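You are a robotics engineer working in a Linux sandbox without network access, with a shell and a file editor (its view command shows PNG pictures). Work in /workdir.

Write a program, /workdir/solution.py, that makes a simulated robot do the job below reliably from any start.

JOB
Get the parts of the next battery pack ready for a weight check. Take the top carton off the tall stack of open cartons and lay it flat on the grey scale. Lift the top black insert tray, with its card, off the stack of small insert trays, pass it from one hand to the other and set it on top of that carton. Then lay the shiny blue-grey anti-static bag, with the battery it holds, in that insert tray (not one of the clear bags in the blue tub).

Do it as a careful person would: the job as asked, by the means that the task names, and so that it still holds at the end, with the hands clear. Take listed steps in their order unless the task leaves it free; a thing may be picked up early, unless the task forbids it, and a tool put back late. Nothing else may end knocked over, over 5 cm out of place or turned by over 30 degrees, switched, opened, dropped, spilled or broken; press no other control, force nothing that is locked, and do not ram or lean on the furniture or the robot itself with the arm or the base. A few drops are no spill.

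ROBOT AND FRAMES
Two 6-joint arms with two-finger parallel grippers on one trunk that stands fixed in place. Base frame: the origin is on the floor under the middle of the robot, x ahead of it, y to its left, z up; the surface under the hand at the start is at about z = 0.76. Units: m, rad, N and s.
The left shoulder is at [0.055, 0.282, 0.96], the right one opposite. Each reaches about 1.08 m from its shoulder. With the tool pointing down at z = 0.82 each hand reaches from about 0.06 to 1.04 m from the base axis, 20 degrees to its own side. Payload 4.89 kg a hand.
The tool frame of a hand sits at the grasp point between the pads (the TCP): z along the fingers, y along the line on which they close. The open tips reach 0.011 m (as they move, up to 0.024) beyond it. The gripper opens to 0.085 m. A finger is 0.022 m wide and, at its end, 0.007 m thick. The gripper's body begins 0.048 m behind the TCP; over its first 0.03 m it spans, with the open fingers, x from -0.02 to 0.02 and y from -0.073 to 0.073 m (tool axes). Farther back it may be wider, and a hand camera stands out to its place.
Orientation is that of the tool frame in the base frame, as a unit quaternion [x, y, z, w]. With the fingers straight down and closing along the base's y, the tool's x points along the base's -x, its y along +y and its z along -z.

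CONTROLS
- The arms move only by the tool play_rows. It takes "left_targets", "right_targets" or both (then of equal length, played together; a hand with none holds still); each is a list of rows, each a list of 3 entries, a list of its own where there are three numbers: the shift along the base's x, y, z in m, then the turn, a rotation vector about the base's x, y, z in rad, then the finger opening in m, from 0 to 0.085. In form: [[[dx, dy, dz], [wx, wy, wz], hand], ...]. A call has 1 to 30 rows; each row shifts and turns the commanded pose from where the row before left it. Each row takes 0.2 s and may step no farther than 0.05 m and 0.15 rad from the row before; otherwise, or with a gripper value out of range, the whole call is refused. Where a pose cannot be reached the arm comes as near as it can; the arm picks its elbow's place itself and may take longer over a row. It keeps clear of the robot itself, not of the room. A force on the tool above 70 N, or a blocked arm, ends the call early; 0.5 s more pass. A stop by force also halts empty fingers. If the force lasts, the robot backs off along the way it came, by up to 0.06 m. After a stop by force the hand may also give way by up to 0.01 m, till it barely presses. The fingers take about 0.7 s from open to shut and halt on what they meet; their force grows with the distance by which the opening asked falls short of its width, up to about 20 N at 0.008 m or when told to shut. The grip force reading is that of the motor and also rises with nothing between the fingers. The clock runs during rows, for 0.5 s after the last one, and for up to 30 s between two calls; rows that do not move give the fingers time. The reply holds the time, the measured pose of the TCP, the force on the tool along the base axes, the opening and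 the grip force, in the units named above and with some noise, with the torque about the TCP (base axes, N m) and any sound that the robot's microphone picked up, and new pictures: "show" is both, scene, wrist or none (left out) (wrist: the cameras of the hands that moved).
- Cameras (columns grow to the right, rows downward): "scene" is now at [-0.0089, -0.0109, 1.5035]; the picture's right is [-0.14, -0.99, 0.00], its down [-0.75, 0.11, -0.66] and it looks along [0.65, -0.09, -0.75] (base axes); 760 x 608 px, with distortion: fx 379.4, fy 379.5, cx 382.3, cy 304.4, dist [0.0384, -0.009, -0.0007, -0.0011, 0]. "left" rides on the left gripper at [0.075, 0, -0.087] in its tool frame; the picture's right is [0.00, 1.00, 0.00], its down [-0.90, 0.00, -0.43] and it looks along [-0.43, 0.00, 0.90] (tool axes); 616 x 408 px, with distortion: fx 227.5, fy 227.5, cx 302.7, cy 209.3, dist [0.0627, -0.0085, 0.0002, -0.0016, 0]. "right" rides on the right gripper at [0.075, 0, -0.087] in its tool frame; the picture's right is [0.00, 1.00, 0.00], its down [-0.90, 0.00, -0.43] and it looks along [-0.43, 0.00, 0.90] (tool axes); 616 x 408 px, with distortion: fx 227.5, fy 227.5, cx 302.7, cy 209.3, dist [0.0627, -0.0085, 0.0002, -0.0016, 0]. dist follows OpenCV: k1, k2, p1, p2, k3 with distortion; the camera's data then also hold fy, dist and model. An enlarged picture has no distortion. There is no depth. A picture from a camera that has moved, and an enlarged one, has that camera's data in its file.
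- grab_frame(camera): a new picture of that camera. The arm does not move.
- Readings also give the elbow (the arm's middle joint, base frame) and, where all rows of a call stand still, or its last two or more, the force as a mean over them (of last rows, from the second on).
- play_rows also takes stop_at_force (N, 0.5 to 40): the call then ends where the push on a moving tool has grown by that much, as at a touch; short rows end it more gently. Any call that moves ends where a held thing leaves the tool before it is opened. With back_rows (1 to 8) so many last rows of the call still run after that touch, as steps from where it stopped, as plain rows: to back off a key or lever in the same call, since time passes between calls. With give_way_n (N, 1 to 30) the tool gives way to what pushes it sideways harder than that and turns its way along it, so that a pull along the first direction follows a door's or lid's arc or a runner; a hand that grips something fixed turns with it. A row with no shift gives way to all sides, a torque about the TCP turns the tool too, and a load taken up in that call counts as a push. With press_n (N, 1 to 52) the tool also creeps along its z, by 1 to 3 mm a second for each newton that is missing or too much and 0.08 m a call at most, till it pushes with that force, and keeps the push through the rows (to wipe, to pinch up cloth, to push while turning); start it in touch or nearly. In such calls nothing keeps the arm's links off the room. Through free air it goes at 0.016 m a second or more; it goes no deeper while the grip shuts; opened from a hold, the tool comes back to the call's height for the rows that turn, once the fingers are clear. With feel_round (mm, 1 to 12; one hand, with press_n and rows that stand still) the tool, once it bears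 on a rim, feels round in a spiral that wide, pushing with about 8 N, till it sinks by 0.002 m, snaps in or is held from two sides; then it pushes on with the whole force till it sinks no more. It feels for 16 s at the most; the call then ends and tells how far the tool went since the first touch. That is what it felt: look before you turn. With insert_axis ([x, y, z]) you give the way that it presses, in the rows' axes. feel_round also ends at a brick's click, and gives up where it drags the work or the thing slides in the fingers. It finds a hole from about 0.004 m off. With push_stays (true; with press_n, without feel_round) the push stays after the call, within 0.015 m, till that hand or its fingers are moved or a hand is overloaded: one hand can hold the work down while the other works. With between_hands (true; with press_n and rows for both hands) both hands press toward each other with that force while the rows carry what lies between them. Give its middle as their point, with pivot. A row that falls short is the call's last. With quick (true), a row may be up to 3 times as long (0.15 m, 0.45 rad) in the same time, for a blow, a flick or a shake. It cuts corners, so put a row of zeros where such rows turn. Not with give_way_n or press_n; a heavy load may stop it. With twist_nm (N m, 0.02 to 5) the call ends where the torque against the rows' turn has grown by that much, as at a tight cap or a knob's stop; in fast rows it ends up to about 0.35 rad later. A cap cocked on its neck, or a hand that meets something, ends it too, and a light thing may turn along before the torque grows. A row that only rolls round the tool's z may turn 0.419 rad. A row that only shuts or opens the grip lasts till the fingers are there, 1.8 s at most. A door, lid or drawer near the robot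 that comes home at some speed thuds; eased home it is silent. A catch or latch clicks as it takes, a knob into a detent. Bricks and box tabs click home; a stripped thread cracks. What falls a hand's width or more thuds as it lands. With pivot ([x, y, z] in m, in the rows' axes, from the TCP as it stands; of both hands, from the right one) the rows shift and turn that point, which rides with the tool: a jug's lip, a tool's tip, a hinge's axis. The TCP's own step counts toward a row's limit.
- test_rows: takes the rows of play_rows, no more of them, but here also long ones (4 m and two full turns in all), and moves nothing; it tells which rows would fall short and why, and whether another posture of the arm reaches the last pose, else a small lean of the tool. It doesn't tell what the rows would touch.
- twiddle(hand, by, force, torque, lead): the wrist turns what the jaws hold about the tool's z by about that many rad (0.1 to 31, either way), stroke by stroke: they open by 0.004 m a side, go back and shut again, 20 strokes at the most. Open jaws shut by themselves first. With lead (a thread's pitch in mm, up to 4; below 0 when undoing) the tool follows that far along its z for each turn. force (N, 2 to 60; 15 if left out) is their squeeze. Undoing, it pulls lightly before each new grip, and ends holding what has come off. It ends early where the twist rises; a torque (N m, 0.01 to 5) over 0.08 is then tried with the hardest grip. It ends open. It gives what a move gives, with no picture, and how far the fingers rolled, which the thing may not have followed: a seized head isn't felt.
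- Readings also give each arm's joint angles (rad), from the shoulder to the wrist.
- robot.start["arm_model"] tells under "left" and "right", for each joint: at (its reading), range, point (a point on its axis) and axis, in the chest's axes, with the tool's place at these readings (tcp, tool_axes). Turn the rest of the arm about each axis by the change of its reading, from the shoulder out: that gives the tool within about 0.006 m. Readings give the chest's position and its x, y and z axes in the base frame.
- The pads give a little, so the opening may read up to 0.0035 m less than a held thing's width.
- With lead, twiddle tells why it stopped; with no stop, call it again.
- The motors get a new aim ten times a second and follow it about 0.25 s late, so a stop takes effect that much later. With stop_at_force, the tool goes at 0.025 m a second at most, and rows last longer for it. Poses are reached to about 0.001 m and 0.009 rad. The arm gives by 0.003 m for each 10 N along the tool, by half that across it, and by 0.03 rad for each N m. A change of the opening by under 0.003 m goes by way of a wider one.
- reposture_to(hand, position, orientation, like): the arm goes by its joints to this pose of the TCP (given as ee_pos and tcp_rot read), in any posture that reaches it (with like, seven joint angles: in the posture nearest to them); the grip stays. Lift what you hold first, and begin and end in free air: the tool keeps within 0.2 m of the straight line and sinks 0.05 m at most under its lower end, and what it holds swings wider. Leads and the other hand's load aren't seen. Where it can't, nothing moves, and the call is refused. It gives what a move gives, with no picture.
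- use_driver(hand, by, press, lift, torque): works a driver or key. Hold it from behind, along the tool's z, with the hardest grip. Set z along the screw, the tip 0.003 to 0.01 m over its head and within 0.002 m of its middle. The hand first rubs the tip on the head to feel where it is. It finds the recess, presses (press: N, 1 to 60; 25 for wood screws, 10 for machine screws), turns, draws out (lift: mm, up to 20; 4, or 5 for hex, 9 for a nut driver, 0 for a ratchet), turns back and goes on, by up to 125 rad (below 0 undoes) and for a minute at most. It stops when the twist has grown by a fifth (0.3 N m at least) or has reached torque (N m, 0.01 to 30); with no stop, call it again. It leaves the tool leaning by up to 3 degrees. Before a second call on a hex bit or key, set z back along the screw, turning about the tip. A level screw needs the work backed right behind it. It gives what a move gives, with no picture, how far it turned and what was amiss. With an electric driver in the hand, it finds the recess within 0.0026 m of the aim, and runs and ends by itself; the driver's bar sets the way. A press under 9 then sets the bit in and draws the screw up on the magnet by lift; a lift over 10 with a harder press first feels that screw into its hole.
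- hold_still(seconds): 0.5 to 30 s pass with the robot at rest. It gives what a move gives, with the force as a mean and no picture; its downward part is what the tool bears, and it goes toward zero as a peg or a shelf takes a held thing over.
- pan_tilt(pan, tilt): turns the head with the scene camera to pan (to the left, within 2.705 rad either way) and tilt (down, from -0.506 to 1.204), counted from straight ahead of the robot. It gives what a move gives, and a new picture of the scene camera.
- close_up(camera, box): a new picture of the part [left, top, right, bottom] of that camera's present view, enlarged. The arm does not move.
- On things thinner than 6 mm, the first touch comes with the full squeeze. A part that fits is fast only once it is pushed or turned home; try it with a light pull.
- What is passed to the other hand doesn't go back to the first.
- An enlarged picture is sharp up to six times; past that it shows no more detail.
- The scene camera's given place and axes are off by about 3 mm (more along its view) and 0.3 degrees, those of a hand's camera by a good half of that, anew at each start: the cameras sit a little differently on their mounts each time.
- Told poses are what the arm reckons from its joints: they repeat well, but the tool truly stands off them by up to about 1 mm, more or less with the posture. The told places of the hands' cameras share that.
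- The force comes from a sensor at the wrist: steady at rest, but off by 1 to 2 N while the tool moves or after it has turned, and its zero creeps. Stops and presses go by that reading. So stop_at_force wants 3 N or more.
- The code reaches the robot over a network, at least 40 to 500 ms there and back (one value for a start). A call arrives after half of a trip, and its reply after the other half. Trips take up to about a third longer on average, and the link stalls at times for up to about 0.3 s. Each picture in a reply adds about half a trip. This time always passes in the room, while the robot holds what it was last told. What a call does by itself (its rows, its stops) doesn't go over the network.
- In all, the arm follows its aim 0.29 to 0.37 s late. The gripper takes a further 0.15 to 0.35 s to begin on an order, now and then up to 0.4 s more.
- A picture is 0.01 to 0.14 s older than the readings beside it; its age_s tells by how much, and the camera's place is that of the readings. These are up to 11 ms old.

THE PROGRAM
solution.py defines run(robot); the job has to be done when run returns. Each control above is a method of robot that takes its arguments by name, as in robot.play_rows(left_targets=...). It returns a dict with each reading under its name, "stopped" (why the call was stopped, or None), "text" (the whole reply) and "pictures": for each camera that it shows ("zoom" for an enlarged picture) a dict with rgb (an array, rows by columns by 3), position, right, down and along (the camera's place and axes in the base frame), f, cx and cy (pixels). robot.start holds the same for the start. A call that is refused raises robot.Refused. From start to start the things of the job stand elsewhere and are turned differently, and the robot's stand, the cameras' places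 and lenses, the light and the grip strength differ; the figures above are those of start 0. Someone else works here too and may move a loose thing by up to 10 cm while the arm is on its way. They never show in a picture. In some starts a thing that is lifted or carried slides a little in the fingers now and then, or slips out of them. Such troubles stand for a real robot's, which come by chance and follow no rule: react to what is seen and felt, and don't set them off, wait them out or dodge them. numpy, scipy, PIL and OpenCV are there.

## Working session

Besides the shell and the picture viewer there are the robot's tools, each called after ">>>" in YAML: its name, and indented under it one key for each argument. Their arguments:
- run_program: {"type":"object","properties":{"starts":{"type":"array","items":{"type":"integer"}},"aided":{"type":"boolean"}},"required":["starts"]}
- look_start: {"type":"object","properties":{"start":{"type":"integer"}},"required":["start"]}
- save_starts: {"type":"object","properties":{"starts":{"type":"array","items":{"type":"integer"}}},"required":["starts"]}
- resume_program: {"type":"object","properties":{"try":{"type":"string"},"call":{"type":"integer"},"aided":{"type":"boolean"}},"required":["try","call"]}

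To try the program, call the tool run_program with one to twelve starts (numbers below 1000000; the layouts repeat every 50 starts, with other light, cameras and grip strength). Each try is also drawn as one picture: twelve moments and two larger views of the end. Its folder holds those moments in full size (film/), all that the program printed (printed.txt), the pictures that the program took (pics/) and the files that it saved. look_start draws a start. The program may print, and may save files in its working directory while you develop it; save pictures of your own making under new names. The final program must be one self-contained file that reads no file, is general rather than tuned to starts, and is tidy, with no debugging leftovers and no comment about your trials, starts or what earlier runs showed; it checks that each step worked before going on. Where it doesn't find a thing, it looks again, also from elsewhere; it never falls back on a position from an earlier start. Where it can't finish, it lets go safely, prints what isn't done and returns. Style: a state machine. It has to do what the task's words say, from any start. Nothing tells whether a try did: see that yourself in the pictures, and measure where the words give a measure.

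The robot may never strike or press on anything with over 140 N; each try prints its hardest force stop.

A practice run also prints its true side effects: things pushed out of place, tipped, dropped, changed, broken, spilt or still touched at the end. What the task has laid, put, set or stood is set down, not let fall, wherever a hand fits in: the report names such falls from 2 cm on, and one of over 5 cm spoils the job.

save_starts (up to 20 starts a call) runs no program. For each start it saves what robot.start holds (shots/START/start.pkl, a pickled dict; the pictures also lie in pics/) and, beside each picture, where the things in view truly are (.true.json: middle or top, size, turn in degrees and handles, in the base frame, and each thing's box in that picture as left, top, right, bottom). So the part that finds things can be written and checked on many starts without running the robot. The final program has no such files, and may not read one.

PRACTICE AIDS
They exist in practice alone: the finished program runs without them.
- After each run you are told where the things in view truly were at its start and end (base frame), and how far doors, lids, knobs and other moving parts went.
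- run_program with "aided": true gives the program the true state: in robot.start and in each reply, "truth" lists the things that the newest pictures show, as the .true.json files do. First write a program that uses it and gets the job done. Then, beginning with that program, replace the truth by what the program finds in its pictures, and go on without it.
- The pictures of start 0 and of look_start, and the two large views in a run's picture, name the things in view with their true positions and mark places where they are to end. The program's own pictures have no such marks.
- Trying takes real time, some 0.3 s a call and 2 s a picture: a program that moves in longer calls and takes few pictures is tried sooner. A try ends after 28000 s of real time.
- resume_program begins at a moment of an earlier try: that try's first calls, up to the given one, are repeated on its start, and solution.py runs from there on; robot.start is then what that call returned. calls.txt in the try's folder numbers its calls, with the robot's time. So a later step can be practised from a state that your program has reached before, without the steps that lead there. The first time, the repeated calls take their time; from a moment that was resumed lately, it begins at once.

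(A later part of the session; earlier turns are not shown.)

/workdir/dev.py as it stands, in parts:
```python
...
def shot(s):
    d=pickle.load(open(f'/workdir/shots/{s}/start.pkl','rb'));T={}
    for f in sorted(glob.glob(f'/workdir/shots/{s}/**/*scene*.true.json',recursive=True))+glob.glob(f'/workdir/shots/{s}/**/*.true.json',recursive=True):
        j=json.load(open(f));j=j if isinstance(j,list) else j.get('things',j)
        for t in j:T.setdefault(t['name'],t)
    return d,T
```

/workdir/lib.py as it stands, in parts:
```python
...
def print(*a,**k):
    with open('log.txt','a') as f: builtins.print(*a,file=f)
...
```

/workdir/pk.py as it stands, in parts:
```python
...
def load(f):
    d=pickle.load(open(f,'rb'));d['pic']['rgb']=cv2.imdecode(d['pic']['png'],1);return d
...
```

```bash
cd /workdir && cat src/c_eye.py; cat src/spy.py; cat mm.py; cat sm.sh; cat ed.py; cat src/x4.py
```

```text
# -------------------------------------------------------------------- vision

LIGHT, PLAIN, ORANGE, BLUE = range(4)   # the cues of a picture; plain is whatever isn't the bench's green
SHARPEST = 0.0012                       # the least blur with which edges are judged (m)
CARD_HEIGHTS = BENCH + np.array([0.01, 0.04, 0.07])

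# The gripper's skyline in its own camera, as (aside, below) the picture's middle in focal lengths.
SHUT_FINGERS = ((-0.04, 0.62), (-0.03, 0.06), (0.12, 0.06), (0.17, 0.26), (0.42, 0.26), (1.35, 0.80))
OPEN_FINGERS = ((0.32, 0.62), (0.33, 0.10), (0.49, 0.10), (0.70, 0.38), (1.00, 0.43), (1.35, 0.67))


def best_first(scored):
    return sorted(scored, key=lambda pair: -pair[0])


class View:
    """A picture as cues, with the camera that took it. A hand's camera needs the fingers' opening."""

    def __init__(self, picture, opening=None):
        self.camera = Pose(picture["position"], np.column_stack([picture[k] for k in ("right", "down", "along")]))
        self.focal = (picture["f"], picture.get("fy") or picture["f"])
        self.centre = (picture["cx"], picture["cy"])
        self.dist = np.zeros(5) if picture.get("dist") is None else picture["dist"]
        r, g, b = np.asarray(picture["rgb"], np.float32).transpose(2, 0, 1)
        level = np.sqrt(np.maximum(r, np.maximum(g, b)) + 10)
        self.cues = np.dstack([np.sqrt((r + g + b) / 3),
                               2.5 - np.clip((g - np.maximum(r, b)) / level, 0, 2.5),
                               np.maximum(np.minimum(r - b, 3 * (r - g) + 4 * np.maximum(r - 235, 0)) / level / 3, 0),
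                               np.maximum((b - (r + g) / 2) / level / 1.5, 0)])
        self.hidden = np.zeros(r.shape, bool)
        if opening is not None:
            aside = np.abs(np.arange(r.shape[1]) - self.centre[0]) / self.focal[0]
            below = (np.arange(r.shape[0]) - self.centre[1]) / self.focal[1]
            skyline = np.add(SHUT_FINGERS, opening / WIDE * np.subtract(OPEN_FINGERS, SHUT_FINGERS))
            self.hidden = below[:, None] > np.interp(aside, *skyline.T)
        self.blurred = {}

    def pixels(self, seen):
        """Columns and rows of points given in the camera's frame."""
        depth = np.maximum(seen[..., 2], 1e-3)
        x, y = np.clip(seen[..., 0] / depth, -1.7, 1.7), np.clip(seen[..., 1] / depth, -1.4, 1.4)
        k1, k2, p1, p2, k3 = map(float, self.dist)
        r = x * x + y * y
        gain = 1 + r * (k1 + r * (k2 + r * k3)) + 2 * (p1 * y + p2 * x)
        return self.centre[0] + self.focal[0] * (x * gain + p2 * r), self.centre[1] + self.focal[1] * (y * gain + p1 * r)

    def grain(self, point):
        """The size of a pixel at the point."""
        return float(np.linalg.norm(point - self.camera.p)) / self.focal[0]

    def aside(self, point, other):
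        """How far the point is from the line of sight to the other one."""
        return float(np.linalg.norm(np.cross(point - self.camera.p, unit(other - self.camera.p))))

    def sample(self, seen, blur):
        """The blurred cues at a table of points in the camera's frame; NaN where they are out of sight."""
        blur = round(2 ** (round(2 * np.log2(blur)) / 2), 2)
        if blur not in self.blurred:
            self.blurred[blur] = cv2.GaussianBlur(self.cues, (0, 0), blur)
            self.blurred[blur][self.hidden] = np.nan
        u, v = self.pixels(seen.astype(np.float32))
        return cv2.remap(self.blurred[blur], np.float32(u), np.float32(v), cv2.INTER_LINEAR, borderValue=(np.nan,) * 4)

    def cues_at(self, points, blur=1.0):
        return self.sample(self.camera.local(points), blur)


def outline(x0, x1, y0, y1, z, cue, weight=1.0, radius=0.0, shows=(0, 1), sides="xXyY", spacing=0.007):
    """Probes along a rectangle's sides, across which the cue rises inward (outward for a negative weight).

    Each is a row of place, inward direction, the direction toward which the edge shows, cue and weight.
    That direction is given by its inward and upward parts.
    """
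    rows = []
    for name, start, end, inward in (("x", (x0, y0), (x0, y1), (1, 0)), ("X", (x1, y0), (x1, y1), (-1, 0)),
                                     ("y", (x0, y0), (x1, y0), (0, 1)), ("Y", (x0, y1), (x1, y1), (0, -1))):
        span = np.subtract(end, start)
        length = np.linalg.norm(span)
        count = max(3, round((length - 2 * radius) / spacing))
        for s in radius + (np.arange(count) + 0.5) / count * (length - 2 * radius) if name in sides else ():
            rows.append([*start + s / length * span, z, *inward, 0, *np.multiply(shows[0], inward), shows[1], cue, weight])
    return rows


def spot(x, y, radius, cue, weight, count=8):
    """Probes round a small disc."""
    return [[*(x, y, 0) - radius * heading(a), *heading(a), *UP, cue, weight]
            for a in np.arange(count) * 2 * np.pi / count]


class Looks:
    """What a thing looks like: probes across its edges, and a mark on it where one cue is strong."""

    def __init__(self, probes, mark=(0, 0, 0), cue=LIGHT, least=0.0, period=2 * np.pi, good=0.4):
        self.probes = np.array(probes, np.float32)
        self.mark, self.cue, self.least = np.array(mark, float), cue, least
        self.period = period
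        self.good = good

    def scores(self, views, places, axes, reach, every=1, alike=False):
        """For each pose, how well the views show the edges, from -1 to 1; reach is the blur in metres.

        Poses that are alike are all judged by the same edges.
        """
        probes = self.probes[::every]
        at, inward, normal, cue, weight = probes[:, :3], probes[:, 3:6], probes[:, 6:9], probes[:, 9], probes[:, 10]
        count = len(probes)
        total, weights = np.zeros(len(places)), np.zeros(len(places))
        for view in views:
            grain = view.grain(places.mean(axis=0))
            step = max(reach, grain)
            origin = view.camera.local(places).astype(np.float32)[:, None]
            into_camera = (axes.transpose(0, 2, 1) @ view.camera.R).astype(np.float32)
            cues = view.sample(np.vstack([at + step * inward, at - step * inward]) @ into_camera + origin,
                               0.6 * step / grain)
            rise = (cues[:, :count] - cues[:, count:])[:, np.arange(count), cue.astype(int)]
            eye = -(origin @ into_camera.transpose(0, 2, 1))[:, 0]
            facing = eye @ normal.T > (at * normal).sum(axis=1)
            shown = facing & ~np.isnan(rise)
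            if alike:
                facing, shown = facing.mean(axis=0) > 0.5, shown.mean(axis=0) > 0.7
            total += (shown * np.nan_to_num(rise / (1 + np.abs(rise)))) @ weight
            weights += np.maximum(shown @ np.abs(weight), 0.7 * facing @ np.abs(weight))
        return total / np.maximum(weights, 1e-6)

    def fit(self, views, guess, spread, reach=0.005, frame=None):
        """The best pose near the guess, as (score, pose).

        The spread says how freely it shifts along and turns about a frame's axes. If no frame is
        given, they are its own, but that the third shift is along the line of sight.
        """
        ways = frame.R.T if frame else np.array([guess.R[:, 0], guess.R[:, 1], unit(guess.p - views[0].camera.p)])
        frame = frame or guess
        inner = frame.inverse() * guess

        def moved(moves):
            axes = frame.R @ turn(moves[:, 3:])
            return frame.p + moves[:, :3] @ ways + axes @ inner.p, axes @ inner.R

        random = np.random.default_rng(0)
        mean, shape = np.zeros(6), np.eye(6)
        for blur in np.maximum(reach * 0.85 ** np.arange(20), SHARPEST):
            trials = mean + random.standard_normal((120, 6)) @ np.linalg.cholesky(shape).T
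            costs = 0.001 * (trials ** 2).sum(axis=1) - self.scores(views, *moved(trials * spread), blur, alike=True)
            best = trials[np.argsort(costs)[:14]] - mean
            mean, shape = mean + best.mean(axis=0), 0.35 * shape + 0.65 * best.T @ best / len(best)
        place, axes = moved(mean[None] * spread)
        return float(self.scores(views, place, axes, SHARPEST)[0]), Pose(place[0], axes[0])

    def pick(self, views, places, axes, reach, count, apart):
        """The best few of many poses, no two of them alike."""
        scores = np.concatenate([self.scores(views, places[i:i + 4000], axes[i:i + 4000], reach, every=2)
                                 for i in range(0, len(places), 4000)])
        rays = places - views[0].camera.p
        ranges = np.linalg.norm(rays, axis=1, keepdims=True)
        phase = np.arctan2(axes[:, 1, 0], axes[:, 0, 0]) * 2 * np.pi / self.period
        marks = np.column_stack([rays / ranges * ranges.mean(), 0.05 * np.cos(phase), 0.05 * np.sin(phase)])
        picked = []
        while len(picked) < count and scores.max() > 0:
            best = scores.argmax()
            picked.append(Pose(places[best], axes[best]))
            scores[np.linalg.norm(marks - marks[best], axis=1) < apart] = 0
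        return picked

    def find(self, views, area, heights, count=4, tilt=0.0):
        """The poses in the area (middle, radius) at which such a thing shows well, the best first."""
        middle, radius = area
        steps = np.arange(-radius, radius, 0.01)
        grid = np.stack(np.meshgrid(middle[0] + steps, middle[1] + steps, heights), axis=-1).reshape(len(steps), -1, 3)
        strong = views[0].cues_at(grid)[..., self.cue] > self.least
        marks = grid[strong & (np.linalg.norm(grid[..., :2] - middle[:2], axis=-1) < radius)]
        if not len(marks):
            return []
        turns = turn(np.outer(np.arange(0, self.period - 0.01, np.pi / 12), UP))
        places = (marks[:, None] - turns @ self.mark).reshape(-1, 3)
        eye, depth = views[0].camera.p, np.ptp(heights) / len(heights)
        fits = []
        for guess in self.pick(views, places, np.tile(turns, (len(marks), 1, 1)), 0.008, count, 0.05):
            for farther in {-2 * depth, 0.0, 2 * depth}:
                start = guess.shifted(farther * unit(guess.at(self.mark) - eye))
                fits.append(self.fit(views, start, (0.006, 0.006, depth, tilt, tilt, 0.08)))
        found = []
        for score, pose in best_first(fits):
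            green = views[0].cues_at([[pose.p]], 2.0)[0, 0, PLAIN] < 1.0
            new = all(views[0].aside(pose.at(self.mark), other.at(self.mark)) > 0.02 for other in found)
            if score > self.good and new and not green:
                found.append(pose)
        return found


CARTON_LOOKS = Looks(
    outline(-0.099, -0.085, -0.0545, 0.0545, 0, ORANGE, sides="xX")
    + outline(-0.099, -0.085, -0.0545, 0.0545, 0, ORANGE, 2.0, sides="yY")
    + outline(0.072, 0.0925, -0.048, 0.0, 0, LIGHT, 1.5, spacing=0.005)
    + outline(0.083, 0.092, 0.009, 0.048, 0, ORANGE, 0.5, sides="xX"),
    mark=(-0.092, 0, 0), cue=ORANGE, least=1.2, good=0.38)

SCALE_LOOKS = Looks(
    outline(-0.08, 0.08, -0.085, 0.085, 0, LIGHT, radius=0.014)
    + outline(-0.08, 0.08, -0.085, 0.085, 0, PLAIN, radius=0.014, shows=(1, 0))
    + outline(-0.08, 0.08, -0.085, 0.085, -0.012, PLAIN, radius=0.014, shows=(-1, 0))
    + spot(*TARE_BUTTON[:2], 0.009, LIGHT, -2.0),
    cue=PLAIN, least=2.0, good=0.27)

CARD_LOOKS = Looks(outline(-0.036, 0.036, -0.032, 0.032, 0, LIGHT, spacing=0.005), least=10.0, period=np.pi, good=0.55)

TRAY_LOOKS = Looks(
    outline(-0.0848, 0.0848, -0.0435, 0.0435, 0, LIGHT, -1.0, 0.004, (1, 0))
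    + outline(-0.0838, 0.0838, -0.042, 0.042, -0.0125, LIGHT, 1.0, 0.004, (1, 0))
    + outline(-0.0893, 0.0933, -0.048, 0.048, 0, LIGHT, 1.0, 0.006, (-1, -0.05))
    + outline(-0.0893, 0.0933, -0.048, 0.048, 0, PLAIN, 0.7, 0.006, (1, -0.14))
    + outline(-0.0915, 0.0955, -0.05, 0.05, -0.013, PLAIN, 0.7, 0.006, (-1, 0.14)),
    cue=PLAIN, least=2.0, good=0.3)

FINGER_SIDES = Pose([0.011, 0, 0], [[0, 0, 1], [1, 0, 0], [0, 1, 0]])   # the fingers' faces toward their camera
FINGER_LOOKS = Looks([
    probe for x0, x1, pad in ((-0.0493, -0.0443, "X"), (0.0443, 0.0493, "x")) for probe in
    outline(x0, x1, -0.0262, 0.0, 0, LIGHT, sides="xXy", spacing=0.003)
    + outline(x0, x1, -0.0262, 0.0093, 0, PLAIN, sides="Y")
    + outline(x0 - 0.0012, x1 + 0.0012, -0.025, 0.009, -0.022, PLAIN, sides=pad)])


def find_trays(views, area, tilt=0.0):
    """The poses of the trays that hold a card, the plainest card's first. The card leads to the rim round it."""
    along, across, turned, end = (a.ravel() for a in np.meshgrid(
        np.arange(-0.051, 0.052, 0.003), np.arange(-0.012, 0.013, 0.003), np.arange(-0.3, 0.31, 0.05), np.arange(4) * np.pi / 2))
    axes = turn(np.outer(turned + end, UP))
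    places = np.einsum("nij,nj->ni", axes, np.column_stack([along, across, np.full(along.size, TRAY_DEPTH - 0.002)]))
    found = []
    for card in CARD_LOOKS.find(views, area, CARD_HEIGHTS, 6, tilt):
        guesses = [guess for floor in (card, card.levelled())
                   for guess in TRAY_LOOKS.pick(views, floor.at(places), floor.R @ axes, 0.003, 5, 0.008)]
        spread = (0.002, 0.002, 0.0005, 0.015, 0.015, 0.03)
        score, tray = best_first(TRAY_LOOKS.fit(views, guess, spread, 0.003) for guess in guesses)[0]
        if score > TRAY_LOOKS.good and all(views[0].aside(tray.p, other.p) > 0.05 for other in found):
            found.append(tray)
    return found


def find_bag(view, area, height):
    """The blue patch of a bag's size that is nearest to the area's middle, as (pose, outline), or None."""
    middle, radius = area
    cell = radius / 200
    steps = np.arange(-200, 201) * cell
    grid = np.stack(np.meshgrid(middle[0] + steps, middle[1] + steps, height), axis=-1)[:, :, 0]
    blue = np.uint8(view.cues_at(grid, 0.7)[..., BLUE] > 1.4)
    blue = cv2.morphologyEx(blue, cv2.MORPH_CLOSE, np.ones((int(0.004 / cell) * 2 + 1,) * 2, np.uint8))
    found = []
    for contour in cv2.findContours(blue, cv2.RETR_EXTERNAL, cv2.CHAIN_APPROX_NONE)[0]:
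        m = cv2.moments(contour)
        if 0.45 < m["m00"] * cell ** 2 / (BAG[0] * BAG[1]) < 1.4:
            pose = Pose.flat(*grid[0, 0] + np.array([m["m10"], m["m01"], 0]) / m["m00"] * cell,
                             np.arctan2(2 * m["mu11"], m["mu20"] - m["mu02"]) / 2)
            edge = grid[contour[:, 0, 1], contour[:, 0, 0]]
            length, width, _ = np.ptp(pose.local(edge), axis=0)
            if 0.75 < length / BAG[0] < 1.25 and 0.55 < width / BAG[1] < 1.35:
                found.append((pose, edge))
    return min(found, key=lambda bag: np.linalg.norm((bag[0].p - middle)[:2]), default=None)


def clutter_round(view, scale):
    """The places round the scale where something stands that is neither green mat nor white paper."""
    steps = np.arange(-0.21, 0.21, 0.01)
    grid = np.stack(np.meshgrid(steps, steps, 0.0), axis=-1)[:, :, 0]
    cues = view.cues_at(scale.at(grid), 0.003 / view.grain(scale.p))
    return scale.at(grid[(cues[..., PLAIN] > 2.0) & (cues[..., LIGHT] < 10.0) & (box_distance(grid, *SCALE[:2]) > 0.02)])


def mouth_shine(view, bag, edge):
    """How much the bag's end along +x outshines the film behind it, as the cut edge of the mouth does."""
    local = bag.local(edge)
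    end = local[(local[:, 0] > 0.03) & (np.abs(local[:, 1]) < 0.022)]
    across = end[:, None] + np.outer(np.arange(-0.007, 0.004, 0.0005), [1, 0, 0])
    light = np.nan_to_num(view.cues_at(bag.at(across), 0.5)[..., LIGHT])
    return float(np.median(light[:, 10:].max(axis=1) - light[:, :6].mean(axis=1)))


class Eyes:
    """Takes the pictures. A hand's camera is trued on its own fingers whenever they are wide open."""

    def __init__(self, body):
        self.body, self.robot = body, body.robot
        self.mounts = {hand: (0.3, np.zeros(3)) for hand in HANDS}   # the best sighting's score and shift
        self.latest = None

    def head(self, pan=-0.1, tilt=0.85):
        self.latest = "scene", View(self.robot.pan_tilt(pan=pan, tilt=tilt)["pictures"]["scene"])
        return self.latest[1]

    def hand(self, hand):
        self.body.rest()
        pose, width = self.body.measured(hand), self.body.width(hand)
        picture = self.robot.grab_frame(camera=hand)["pictures"][hand]
        if width > WIDE - 0.001:
            fingers = pose * FINGER_SIDES
            score, seen = FINGER_LOOKS.fit([View(picture)], fingers, (0.002, 0.002, 0.003, 0, 0, 0), 0.002)
            if score > self.mounts[hand][0]:
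                self.mounts[hand] = score, (fingers.p - seen.p) @ pose.R
        view = View(picture, width)
        view.camera = view.camera.shifted(pose.R @ self.mounts[hand][1])
        self.latest = hand, view
        return view

    def closer(self, point):
        """The part of the latest view round the point, enlarged."""
        camera, view = self.latest
        half = np.array([0.22, 0.18]) / view.grain(point)
        size = np.array(view.hidden.shape[::-1])
        middle = np.clip(view.pixels(view.camera.local(point)), 0, size)
        box = np.clip([middle - half, middle + half], 0, size).astype(int)
        return View(self.robot.close_up(camera=camera, box=box.ravel().tolist())["pictures"]["zoom"])

    def head_on(self, point):
        self.head()
        return self.closer(point)




# ---- development harness (never part of the final program)
import pickle, builtins, traceback
def log(*a):
    with open('log.txt','a') as f: builtins.print(*a,file=f)
def fmt(p):return 'None' if p is None else '(%.4f %.4f %.4f y%.1f t%.1f)'%(*p.p,np.degrees(p.yaw),np.degrees(p.tilt))
class Spy:
    def __init__(s,r):
        s.r=r;s.start=r.start;s.Refused=r.Refused;s.n=0;s.T={};s.note(r.start);s.tag='';s.k=0;s.job=None
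    def note(s,rep):
        new={}
        for t in rep.get('truth') or []:
            k={'battery carton':'carton','check scale':'scale','insert tray':'tray','front filled anti-static bag':'bag'}.get(t['name'])
            if k and k not in new:new[k]=t
        for k,t in new.items():
            d=lambda t:(t['centre'],t.get('yaw'),t.get('tilt'))
            if k not in s.T or d(s.T[k])!=d(t):log('      TRUE',k,*d(t))
            s.T[k]=t
    def __getattr__(s,name):
        def call(**kw):
            s.n+=1;rep=getattr(s.r,name)(**kw)
            if name in('play_rows','reposture_to'):
                h=kw.get('hand') or ('left' if 'left_targets' in kw else 'right')
                log(s.n,rep['clock'],h[0]+'*'*(name!='play_rows'),rep[h+'_ee_pos'],'F',rep[h+'_wrist_force'],'w',rep[h+'_grip_width'],'STOP '+rep['stopped'][:90] if rep['stopped'] else '')
            if name=='test_rows' and 'every row' not in rep['text']:log('   test',rep['text'][:100])
            s.note(rep)
            for c,p in (rep.get('pictures') or {}).items():
                q=dict(p);q['png']=cv2.imencode('.png',q.pop('rgb'))[1]
                s.k+=1;j=s.job;log('   pic',s.k,c)
                pickle.dump(dict(pic=q,truth=rep.get('truth'),rep={k:v for k,v in j.body.reading.items() if k not in('pictures','truth','text')},cam=kw.get('camera',c),mounts=j.eyes.mounts,
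                    known={k:(v.p,v.R) for k,v in dict(vars(j),held=j.load and j.held()).items() if isinstance(v,Pose)}),open('%02d_%s_%s.pkl'%(s.k,s.tag,c),'wb'))
            return rep
        return call
def run(robot):
    r=Spy(robot);depth=[0]
    names={id(v):k[:-6] for k,v in globals().items() if isinstance(v,Looks)}
    _fit,_find,_trays=Looks.fit,Looks.find,find_trays
    def fit(self,*a,**k):
        s,p=_fit(self,*a,**k);p.score=s
        if not depth[0]:log('      fit',names[id(self)],'%.2f'%s,fmt(p) if self is not FINGER_LOOKS else (a[1].local(p.p)*1000).round(1))
        return s,p
    def nested(f,label):
        def g(*a,**k):
            depth[0]+=1
            try:res=f(*a,**k)
            finally:depth[0]-=1
            if not depth[0]:log('      find',label or names[id(a[0])],*['%.2f %s'%(p.score,fmt(p)) for p in res[:3]])
            return res
        return g
    Looks.fit=fit;Looks.find=nested(_find,None);globals()['find_trays']=nested(_trays,'TRAYS')
    _mouth=Job.see_mouth
    def see_mouth(self,*a,**k):
        m=_mouth(self,*a,**k);log('      mouth',fmt(m));return m
    Job.see_mouth=see_mouth
    def state(n):
        f=getattr(Job,n)
        def g(self):
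            r.tag=n;log('==',n,'call',r.n)
            try:return f(self)
            except Exception as e:log('SETBACK',type(e).__name__,str(e)[:150]);raise
        g.__name__=n;setattr(Job,n,g)
    for n in 'find_scale find_carton take_carton lay_carton check_carton find_tray take_tray pass_tray set_tray check_tray find_bag take_bag lay_bag check_bag recover finish'.split():state(n)
    _astray=Body.astray
    def astray(self,h,d,a):
        x=_astray(self,h,d,a)
        if x:log('   ASTRAY',h,*[np.round(v,4) for v in self.pose[h].step_to(self.measured(h))])
        return x
    Body.astray=astray
    r.job=Job(r)
    if 'mischief' in globals():mischief(r,r.job)
    try:r.job.run()
    except Exception:log(traceback.format_exc());print('CRASH',traceback.format_exc()[-400:])
"""python3 mm.py "{start: [(kind, state, nth, arg), ...]}"  -> src/mis.py"""
import sys
from dev import *
plan=eval(sys.argv[1]);tab=[(list(map(float,[*shot(s%50)[0]['left_ee_pos'],*shot(s%50)[0]['right_ee_pos']])),v) for s,v in plan.items()]
open('src/mis.py','w').write('''
def mischief(r,job):
    tab=%r
    key=np.array([*r.start['left_ee_pos'],*r.start['right_ee_pos']])
    todo=[list(t) for t in min(tab,key=lambda e:np.linalg.norm(e[0]-key))[1]];log('MISCHIEF',todo);print(todo)
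    _sweep=Body.sweep
    def sweep(self,hand,poses,opening=None):
        for t in todo:
            if t[0]=='drop' and t[1]==r.tag and job.load and job.load.hand==hand and len(poses)>1:
                t[2]-=1
                if t[2]==0:
                    k=max(1,int(len(poses)*t[3]));_sweep(self,hand,poses[:k],opening);log('== DROP',fmt(job.held()))
                    w=self.width(hand)+(t[4] if t[4:] else .016)
                    self.play(hand,[(self.pose[hand],w)]*5);self.play(hand,[(self.pose[hand],0.)]*3)
                    return _sweep(self,hand,poses[k:k+2],opening) or job.check_load() or _sweep(self,hand,poses[k+2:],opening)
        return _sweep(self,hand,poses,opening)
    Body.sweep=sweep
    for t in todo:
        if t[0]=='shift':
            def wrap_(t=t,f=getattr(Job,t[1])):
                def g(self):
                    if t[3]:
                        for n in t[2].split():setattr(self,n,getattr(self,n).shifted([*t[3],0]))
                        log('== SHIFT');t[3]=None
                    return f(self)
                g.__name__=t[1];setattr(Job,t[1],g)
            wrap_()
'''%tab)
K=np.array([t[0] for t in tab]);print('closest keys',min(np.linalg.norm(a-b) for i,a in enumerate(K) for b in K[:i]) if len(K)>1 else 0)
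#!/bin/sh
# summary of the states of each try of a run
for d in /workdir/runs/$1_*; do echo "$(basename $d): $(grep -E '^==|^SETBACK' $d/log.txt | sed 's/^== //; s/ call.*//; s/^SETBACK Setback \(.*\)/[\1]/' | tr '\n' ' ' | sed 's/find_scale find_carton take_carton lay_carton check_carton/CARTON/; s/find_tray take_tray pass_tray set_tray check_tray/TRAY/; s/find_bag take_bag lay_bag check_bag/BAG/')"; done
def sub(f,a,b):
    f='/workdir/src/'+f+'.py';s=open(f).read();assert s.count(a)==1,(f,a,s.count(a));open(f,'w').write(s.replace(a,b))
def cut(f,a,b,new):
    f='/workdir/src/'+f+'.py';s=open(f).read();assert s.count(a)==1,(f,a,s.count(a));i=s.index(a);j=s.index(b,i+1) if b else len(s);open(f,'w').write(s[:i]+new+s[j:])

def run(robot):
    b=Body(robot);e=Eyes(b)
    def snap(n,pt,h=.09,cam='scene'):
        v=e.head() if cam=='scene' else e.hand(cam);u=np.array(v.pixels(v.camera.local(pt)));a=np.array([h*1.25,h])/v.grain(pt)
        r=robot.close_up(camera=cam,box=np.maximum(np.r_[u-a,u+a],0).astype(int).tolist())
        cv2.imwrite(n+'.png',r['pictures']['zoom']['rgb'][...,::-1])
        print([t for t in r['truth'] if 'bag' in t['name']])
    c=np.array([.477,-.288,.806])
    snap('a',c,.07,'right')
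    snap('b',c+[-.02,.03,0],.03,'right')
    b.park('right')
    snap('c',c,.06)
    snap('d',c+[-.025,.035,0],.04)
```

```bash
cd /workdir && ls runs | tr '\n' ' '; ls runs/022_start56; cat runs/022_start56/printed.txt; grep -n -A40 '== find_bag' runs/022_start56/log.txt
```

```text
003_start0 004_start0 005_start0 006_start0 007_start1 007_start2 008_start21 008_start26 008_start28 009_start21 009_start26 009_start28 010_start21 010_start28 011_start21 011_start28 012_start0 012_start16 013_start1 013_start2 013_start3 013_start4 013_start5 013_start6 013_start7 013_start8 014_start16 014_start21 014_start26 014_start28 014_start29 015_start10 015_start11 015_start20 015_start22 015_start8 016_start11 016_start16 016_start20 016_start22 016_start29 017_start11 017_start16 017_start20 017_start22 017_start29 018_start11 018_start16 018_start20 018_start22 018_start29 019_start12 019_start13 019_start14 019_start20 019_start29 019_start9 020_start12 020_start9 021_start0 021_start1 021_start10 021_start2 021_start3 021_start4 021_start5 021_start6 021_start7 021_start8 022_start10 022_start11 022_start16 022_start20 022_start21 022_start22 022_start26 022_start29 022_start56 022_start58 023_start56 024_start56 025_start20 025_start50 025_start51 025_start52 025_start53 025_start54 025_start55 025_start57 01_find_scale_scene.pkl
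02_find_scale_zoom.pkl
03_find_carton_scene.pkl
04_find_carton_zoom.pkl
05_take_carton_left.pkl
06_take_carton_left.pkl
07_lay_carton_left.pkl
08_lay_carton_scene.pkl
09_lay_carton_zoom.pkl
10_check_carton_left.pkl
11_find_tray_scene.pkl
12_find_tray_right.pkl
13_take_tray_right.pkl
14_pass_tray_scene.pkl
15_pass_tray_zoom.pkl
16_pass_tray_right.pkl
17_pass_tray_left.pkl
18_pass_tray_right.pkl
19_set_tray_scene.pkl
20_set_tray_zoom.pkl
21_set_tray_left.pkl
22_set_tray_left.pkl
23_check_tray_left.pkl
24_find_bag_scene.pkl
25_find_bag_right.pkl
26_take_bag_right.pkl
27_lay_bag_right.pkl
28_check_bag_right.pkl
calls.txt
film
film.png
log.txt
pics
printed.txt
solution.py
The job is done.
167:== find_bag call 126
168-127 156.2 l [0.4996, 0.4187, 1.4724] F [0.5, 1.7, 2.9] w 0.0852 
169-   pic 24 scene
170-      mouth (0.6682 -0.0739 0.7600 y-175.8 t0.0)
171-129 162.5 r [0.7502, -0.0663, 0.8545] F [0.5, -1.0, 0.1] w 0.0852 
172-   pic 25 right
173-      fit FINGER 0.61 [ 1.2  0.3 -1.9]
174-      mouth (0.6637 -0.0735 0.7600 y-174.4 t0.0)
175-== take_bag call 131
176-132 165.4 r [0.6653, -0.0721, 0.8212] F [0.2, -1.1, -0.8] w 0.0852 
177-   pic 26 right
178-      fit FINGER 0.66 [ 1.  -0.2 -1.4]
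179-      mouth (0.6645 -0.0739 0.7600 y-174.7 t0.0)
180-135 167.9 r [0.6649, -0.0722, 0.8111] F [0.0, -0.8, 0.0] w 0.0504 
181-136 169.7 r [0.6652, -0.0722, 0.7913] F [0.1, -0.4, 0.3] w 0.0504 
182-137 172.3 r [0.6652, -0.0717, 0.782] F [-0.1, 0.0, 0.6] w 0.0504 STOP stopped in row 10 (right hand): the force on the tool changed by as much as was asked; the
183-139 179.5 r [0.6663, -0.0725, 0.785] F [3.1, -2.0, 6.6] w 0.0064 
184-140 180.8 r [0.6663, -0.0725, 0.785] F [3.1, -1.7, 6.8] w 0.0064 
185-141 182.5 r [0.6641, -0.0746, 0.7962] F [0.3, 0.4, -1.7] w 0.0016 
186-142 186.5 r [0.6882, -0.0715, 0.894] F [0.2, 0.3, -1.8] w 0.0016 
187-== lay_bag call 142
188-144 188.0 r [0.6881, -0.0715, 0.9077] F [-0.4, -0.1, -1.4] w 0.0016 
189-145 192.2 r [0.467, -0.276, 0.9478] F [0.4, -0.1, -0.8] w 0.0016 
190-   pic 27 right
191-      find TRAY 0.54 (0.4800 -0.2925 0.8139 y124.6 t0.0)
192-      fit TRAY 0.54 (0.4800 -0.2925 0.8139 y124.6 t0.0)
193-      fit TRAY 0.49 (0.4773 -0.2888 0.8139 y-56.0 t0.0)
194-      fit TRAY 0.54 (0.4800 -0.2925 0.8139 y124.6 t0.0)
195-148 198.0 r [0.4501, -0.2506, 0.8312] F [1.0, 0.0, 0.3] w 0.0016 
196-149 199.9 r [0.45, -0.2506, 0.8313] F [0.3, 0.3, 0.1] w 0.0404 
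197-150 202.1 r [0.4501, -0.2506, 0.8809] F [-0.4, 0.3, -1.3] w 0.0404 
198-== check_bag call 150
199-151 204.6 r [0.4945, -0.314, 0.927] F [-0.3, -0.5, -1.0] w 0.0852 
200-   pic 28 right
201-      fit FINGER 0.72 [ 1.2  0.4 -1. ]
202-== finish call 153
203-154 209.5 r [0.5001, -0.4209, 1.4702] F [-0.1, 0.2, -0.2] w 0.0852 
```

```bash
cd /workdir && cat u7.py; cat w.py; cat dev.py; cat pk.py; python3 - <<'E'
import json,glob
for t in json.load(open(glob.glob('shots/0/pics/*scene.true.json')[0])):
    print(t)
E
```

```text
from w import *
from pk import montage
import sys
fs=[f for p in sys.argv[1:] for f in G(p)];ims=[]
for f in fs:
    d,v,K=rec(f);t=K['tray'];t=t.both_ways(K['hand'].R[:,0])[0]
    ims.append(plan(d['pic'],t.shifted(-.007*UP),.1,.058,.0005))
montage(ims,3,400,'v/m.png',[f.split('runs/')[1][:12] for f in fs])
from u1 import *
def rec(f):
    """view and known poses of a picture saved by the harness"""
    d=load(f);h=d['cam'];r=d['rep'];K={k:Pose(*v) for k,v in d['known'].items()}
    if h in HANDS and not f.endswith('zoom.pkl'):
        H=Pose(r[h+'_ee_pos'],Rotation.from_quat(r[h+'_tcp_rot']).as_matrix());w=r[h+'_grip_width'];m=d['mounts'][h]
        if w>WIDE-.001:
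            F=H*FINGER_SIDES;s,p=FINGER_LOOKS.fit([View(d['pic'])],F,(.002,.002,.003,0,0,0),.002)
            if s>m[0]:m=s,(F.p-p.p)@H.R
        v=View(d['pic'],w);v.camera=v.camera.shifted(H.R@m[1]);K['hand']=H
    else:v=View(d['pic'])
    return d,v,K
def G(p):return sorted(glob.glob('/workdir/runs/'+p))
def arms():
    d,T=shot(0);return {h:Arm(h,d['arm_model'][h],np.array(d['chest position'])) for h in HANDS}
import pickle,json,glob,time,sys
import numpy as np
for f in ('a_head','b_arm','c_eye','d_plan'):
    try: src=open(f'/workdir/src/{f}.py').read()
    except FileNotFoundError: continue
    exec(compile(src,f'/workdir/src/{f}.py','exec'))
from pk import load,montage
def shot(s):
    d=pickle.load(open(f'/workdir/shots/{s}/start.pkl','rb'));T={}
    for f in sorted(glob.glob(f'/workdir/shots/{s}/**/*scene*.true.json',recursive=True))+glob.glob(f'/workdir/shots/{s}/**/*.true.json',recursive=True):
        j=json.load(open(f));j=j if isinstance(j,list) else j.get('things',j)
        for t in j:T.setdefault(t['name'],t)
    return d,T
import sys,pickle,cv2,numpy as np,glob
def load(f):
    d=pickle.load(open(f,'rb'));d['pic']['rgb']=cv2.imdecode(d['pic']['png'],1);return d
def montage(ims,cols,w,out,labels=None):
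    h=max(int(im.shape[0]*w/im.shape[1]) for im in ims)
    rows=(len(ims)+cols-1)//cols;M=np.zeros((rows*h,cols*w,3),np.uint8)
    for i,im in enumerate(ims):
        if im.ndim==2: im=np.dstack([im]*3)
        hh=int(im.shape[0]*w/im.shape[1]);r=cv2.resize(np.clip(im,0,255).astype(np.uint8),(w,hh),interpolation=cv2.INTER_AREA if w<im.shape[1] else cv2.INTER_CUBIC)
        if labels:cv2.putText(r,labels[i],(4,14),0,.45,(255,255,0),1,cv2.LINE_AA)
        M[i//cols*h:i//cols*h+hh,i%cols*w:(i%cols+1)*w]=r
    cv2.imwrite(out,M[...,::-1])
if __name__=='__main__':
    fs=sys.argv[3:]
    montage([load(f)['pic']['rgb'] for f in fs],int(sys.argv[1]),int(sys.argv[2]),'v/m.png',[f.split('runs/')[-1][:-4] for f in fs])
time_s
things
```

```bash
cd /workdir && python3 - <<'E'
from dev import *
d,T=shot(0)
for k,t in T.items(): print(k,{a:b for a,b in t.items() if a not in('name','box')})
E
python3 pk.py 2 616 runs/022_start56/2[5-8]*.pkl
```

```text
battery carton {'centre': [0.76, 0.302, 0.954], 'size': [0.109, 0.198, 0.02], 'yaw': -90.0, 'tilt': 0, 'foot_top_z': [0.944, 0.964]}
check scale {'centre': [0.391, -0.257, 0.769], 'size': [0.16, 0.17, 0.018], 'yaw': 29.0, 'tilt': 0, 'foot_top_z': [0.76, 0.778]}
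insert tray {'centre': [0.877, -0.107, 0.807], 'size': [0.187, 0.1, 0.014], 'yaw': -94.0, 'tilt': 0, 'foot_top_z': [0.8, 0.814]}
front filled anti-static bag {'centre': [0.716, 0.031, 0.764], 'corners': [[0.784, 0.0, 0.763], [0.776, 0.075, 0.761], [0.652, 0.062, 0.762], [0.66, -0.013, 0.762]], 'top_z': 0.77}
insert {'top': [0.877, -0.105, 0.803], 'size': [0.166, 0.083], 'yaw': -94.0}
check scale tare button {'centre': [0.467, -0.286, 0.779], 'handles': [[0.467, -0.286, 0.781]], 'moves': 'slides', 'axis': [0.0, 0.0, -1.0], 'now': -0.0, 'shut_open': [0.0, 0.002]}
phone battery {'centre': [0.762, -0.389, 0.821], 'size': [0.088, 0.037, 0.005], 'yaw': 142.0, 'tilt': 0, 'foot_top_z': [0.819, 0.823]}
short battery {'centre': [0.799, -0.354, 0.821], 'size': [0.058, 0.038, 0.005], 'yaw': -126.0, 'tilt': 0, 'foot_top_z': [0.819, 0.823]}
adhesive strip {'centre': [0.741, -0.142, 0.762], 'corners': [[0.769, -0.128, 0.762], [0.714, -0.126, 0.762], [0.712, -0.156, 0.762], [0.768, -0.158, 0.762]], 'top_z': 0.762, 'own_corners': [[0.714, -0.126, 0.762], [0.712, -0.156, 0.762], [0.768, -0.158, 0.762], [0.769, -0.128, 0.762]], 'lies_open': 1.0}
```

View /workdir/v/m.png

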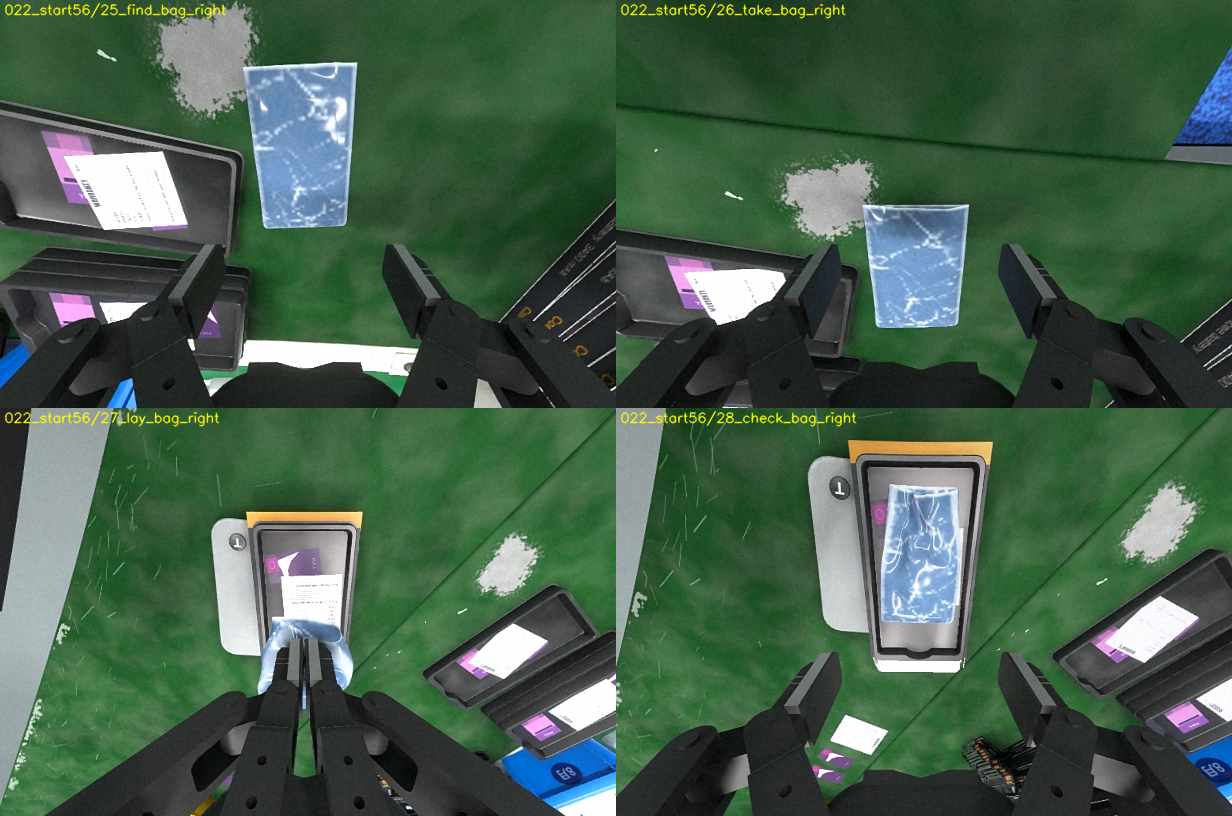

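```bash
cd /workdir && grep -n -A75 '== lay_bag' runs/025_start51/log.txt | head -90 | cut -c1-170; ls runs/025_start51/*bag*
```

```text
219:== lay_bag call 129
220-131 241.4 r [0.6881, 0.0268, 0.9071] F [0.2, -0.3, -1.7] w 0.0016 
221-      TRUE bag [0.727, 0.033, 0.862] None None
222-132 244.0 r [0.5369, -0.0184, 0.9477] F [0.0, -0.2, -0.9] w 0.0016 
223-      TRUE bag [0.57, -0.011, 0.898] None None
224-== DROP (0.5370 -0.0184 0.9232 y-173.8 t0.2)
225-133 246.2 r [0.5369, -0.0183, 0.9478] F [0.0, -0.2, -0.6] w 0.0176 
226-      TRUE carton [0.391, -0.065, 0.788] -80.0 0
227-      TRUE tray [0.393, -0.066, 0.805] -171.0 0
228-      TRUE bag [0.546, 0.001, 0.771] None None
229-134 248.5 r [0.5369, -0.0183, 0.9478] F [-0.1, -0.4, -0.6] w 0.0 
230-135 249.7 r [0.5035, -0.0284, 0.9477] F [0.6, 0.0, -0.7] w 0.0 
231-SETBACK Setback the bag has slipped out of the fingers
232-== recover call 135
233-137 252.5 r [0.5036, -0.0284, 0.9476] F [0.8, -0.2, -0.7] w 0.016 
234-138 254.5 r [0.5033, -0.0285, 0.9929] F [0.7, -0.5, -1.0] w 0.016 
235-== find_bag call 138
236-139 258.4 r [0.5008, -0.4189, 1.47] F [1.9, 1.4, -2.0] w 0.0851 
237-   pic 32 scene
238-      mouth (0.5071 0.0262 0.7600 y158.1 t0.0)
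239-141 264.8 r [0.5609, 0.0058, 0.8539] F [0.3, 0.2, -1.6] w 0.0851 
240-   pic 33 right
241-      fit FINGER 0.72 [-1.9 -1.7 -1.2]
242-      mouth (0.4957 0.0177 0.7600 y161.0 t0.0)
243-== take_bag call 143
244-144 267.9 r [0.4967, 0.018, 0.822] F [-0.6, -0.6, 3.2] w 0.0851 
245-      TRUE carton [0.391, -0.065, 0.789] -80.0 0
246-      TRUE tray [0.393, -0.067, 0.805] -171.0 0
247-      TRUE carton [0.391, -0.065, 0.788] -80.0 0
248-      TRUE tray [0.393, -0.066, 0.805] -171.0 0
249-   ASTRAY right [0.0009 0.0003 0.0024] [-0.0076  0.0033 -0.0011]
250-   pic 34 right
251-      fit FINGER 0.68 [-1.7 -1.2 -0.8]
252-      mouth (0.4964 0.0207 0.7600 y158.1 t0.0)
253-147 270.5 r [0.4966, 0.0185, 0.8093] F [2.1, 0.1, 2.3] w 0.0533 
254-      TRUE carton [0.405, -0.029, 0.821] -78.0 23
255-      TRUE scale [0.389, -0.063, 0.769] 174.0 0
256-      TRUE tray [0.415, -0.025, 0.835] -170.0 23
257-      TRUE bag [0.548, 0.013, 0.771] None None
258-148 272.3 r [0.4993, 0.0184, 0.7973] F [5.8, 0.7, 19.6] w 0.0544 
259-      TRUE carton [0.418, -0.024, 0.832] -80.0 35
260-      TRUE scale [0.39, -0.064, 0.774] 174.0 3
261-      TRUE tray [0.431, -0.021, 0.843] -171.0 35
262-      TRUE bag [0.548, 0.013, 0.77] None None
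263-149 273.6 r [0.5003, 0.0192, 0.7975] F [2.9, 1.7, 3.8] w 0.0533 STOP stopped in row 4 (right hand): the force on the tool changed by as much as was asked; the 
264-      TRUE carton [0.419, -0.021, 0.832] -81.0 36
265-      TRUE scale [0.39, -0.065, 0.769] 175.0 0
266-      TRUE tray [0.434, -0.018, 0.842] -173.0 36
267-      TRUE carton [0.419, -0.021, 0.833] -81.0 36
268-   ASTRAY right [0.0047 0.0015 0.021 ] [-0.0135 -0.0079 -0.0094]
269-151 276.9 r [0.5009, 0.0199, 0.7989] F [2.4, 2.9, 7.2] w 0.0403 
270-      TRUE carton [0.421, -0.027, 0.835] -79.0 38
271-      TRUE scale [0.389, -0.065, 0.769] 175.0 0
272-      TRUE tray [0.437, -0.024, 0.844] -172.0 38
273-      TRUE bag [0.547, 0.01, 0.77] None None
274-152 278.2 r [0.5009, 0.0199, 0.7989] F [2.4, 2.5, 6.7] w 0.0403 
275-SETBACK Setback the right hand got no proper hold of the bag
276-== recover call 152
277-154 281.9 r [0.5014, 0.0205, 0.8004] F [1.8, 1.9, 2.6] w 0.0589 
278-      TRUE carton [0.419, -0.037, 0.824] -74.0 28
279-      TRUE tray [0.436, -0.032, 0.834] -170.0 28
280-      TRUE bag [0.55, 0.011, 0.77] None None
281-155 283.3 r [0.5014, 0.0205, 0.8004] F [1.9, 1.8, 2.4] w 0.0589 
282-156 285.3 r [0.4994, 0.0194, 0.8407] F [0.4, 0.5, -0.4] w 0.0563 
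283-      TRUE carton [0.405, -0.041, 0.79] -76.0 1
284-      TRUE tray [0.423, -0.038, 0.806] -171.0 1
285-      TRUE bag [0.551, 0.01, 0.774] None None
286-== find_bag call 156
287-157 290.4 r [0.4995, -0.4198, 1.4685] F [2.1, 1.6, -0.6] w 0.0851 
288-   pic 35 scene
289-      mouth (0.5419 0.0457 0.7600 y132.3 t0.0)
290-159 297.6 r [0.5787, 0.0039, 0.8515] F [0.6, -1.5, 5.5] w 0.0851 
291-   pic 36 right
292-      fit FINGER 0.61 [ 0.1 -1.  -1.8]
293-      mouth (0.4989 0.0448 0.7600 y145.8 t0.0)
294-== take_bag call 161
runs/025_start51/29_find_bag_scene.pkl
runs/025_start51/30_find_bag_right.pkl
runs/025_start51/31_take_bag_right.pkl
runs/025_start51/32_find_bag_scene.pkl
runs/025_start51/33_find_bag_right.pkl
runs/025_start51/34_take_bag_right.pkl
runs/025_start51/35_find_bag_scene.pkl
runs/025_start51/36_find_bag_right.pkl
runs/025_start51/37_take_bag_right.pkl
runs/025_start51/38_find_bag_scene.pkl
runs/025_start51/39_find_bag_right.pkl
runs/025_start51/40_take_bag_right.pkl
runs/025_start51/41_find_bag_scene.pkl
runs/025_start51/42_find_bag_right.pkl
runs/025_start51/43_take_bag_right.pkl
runs/025_start51/44_find_bag_scene.pkl
runs/025_start51/45_find_bag_right.pkl
runs/025_start51/46_take_bag_right.pkl
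runs/025_start51/47_find_bag_scene.pkl
runs/025_start51/48_find_bag_right.pkl
runs/025_start51/49_take_bag_right.pkl
```

```bash
cd /workdir && python3 pk.py 2 616 runs/025_start51/3[34]*.pkl
```

```text
(no output)
```

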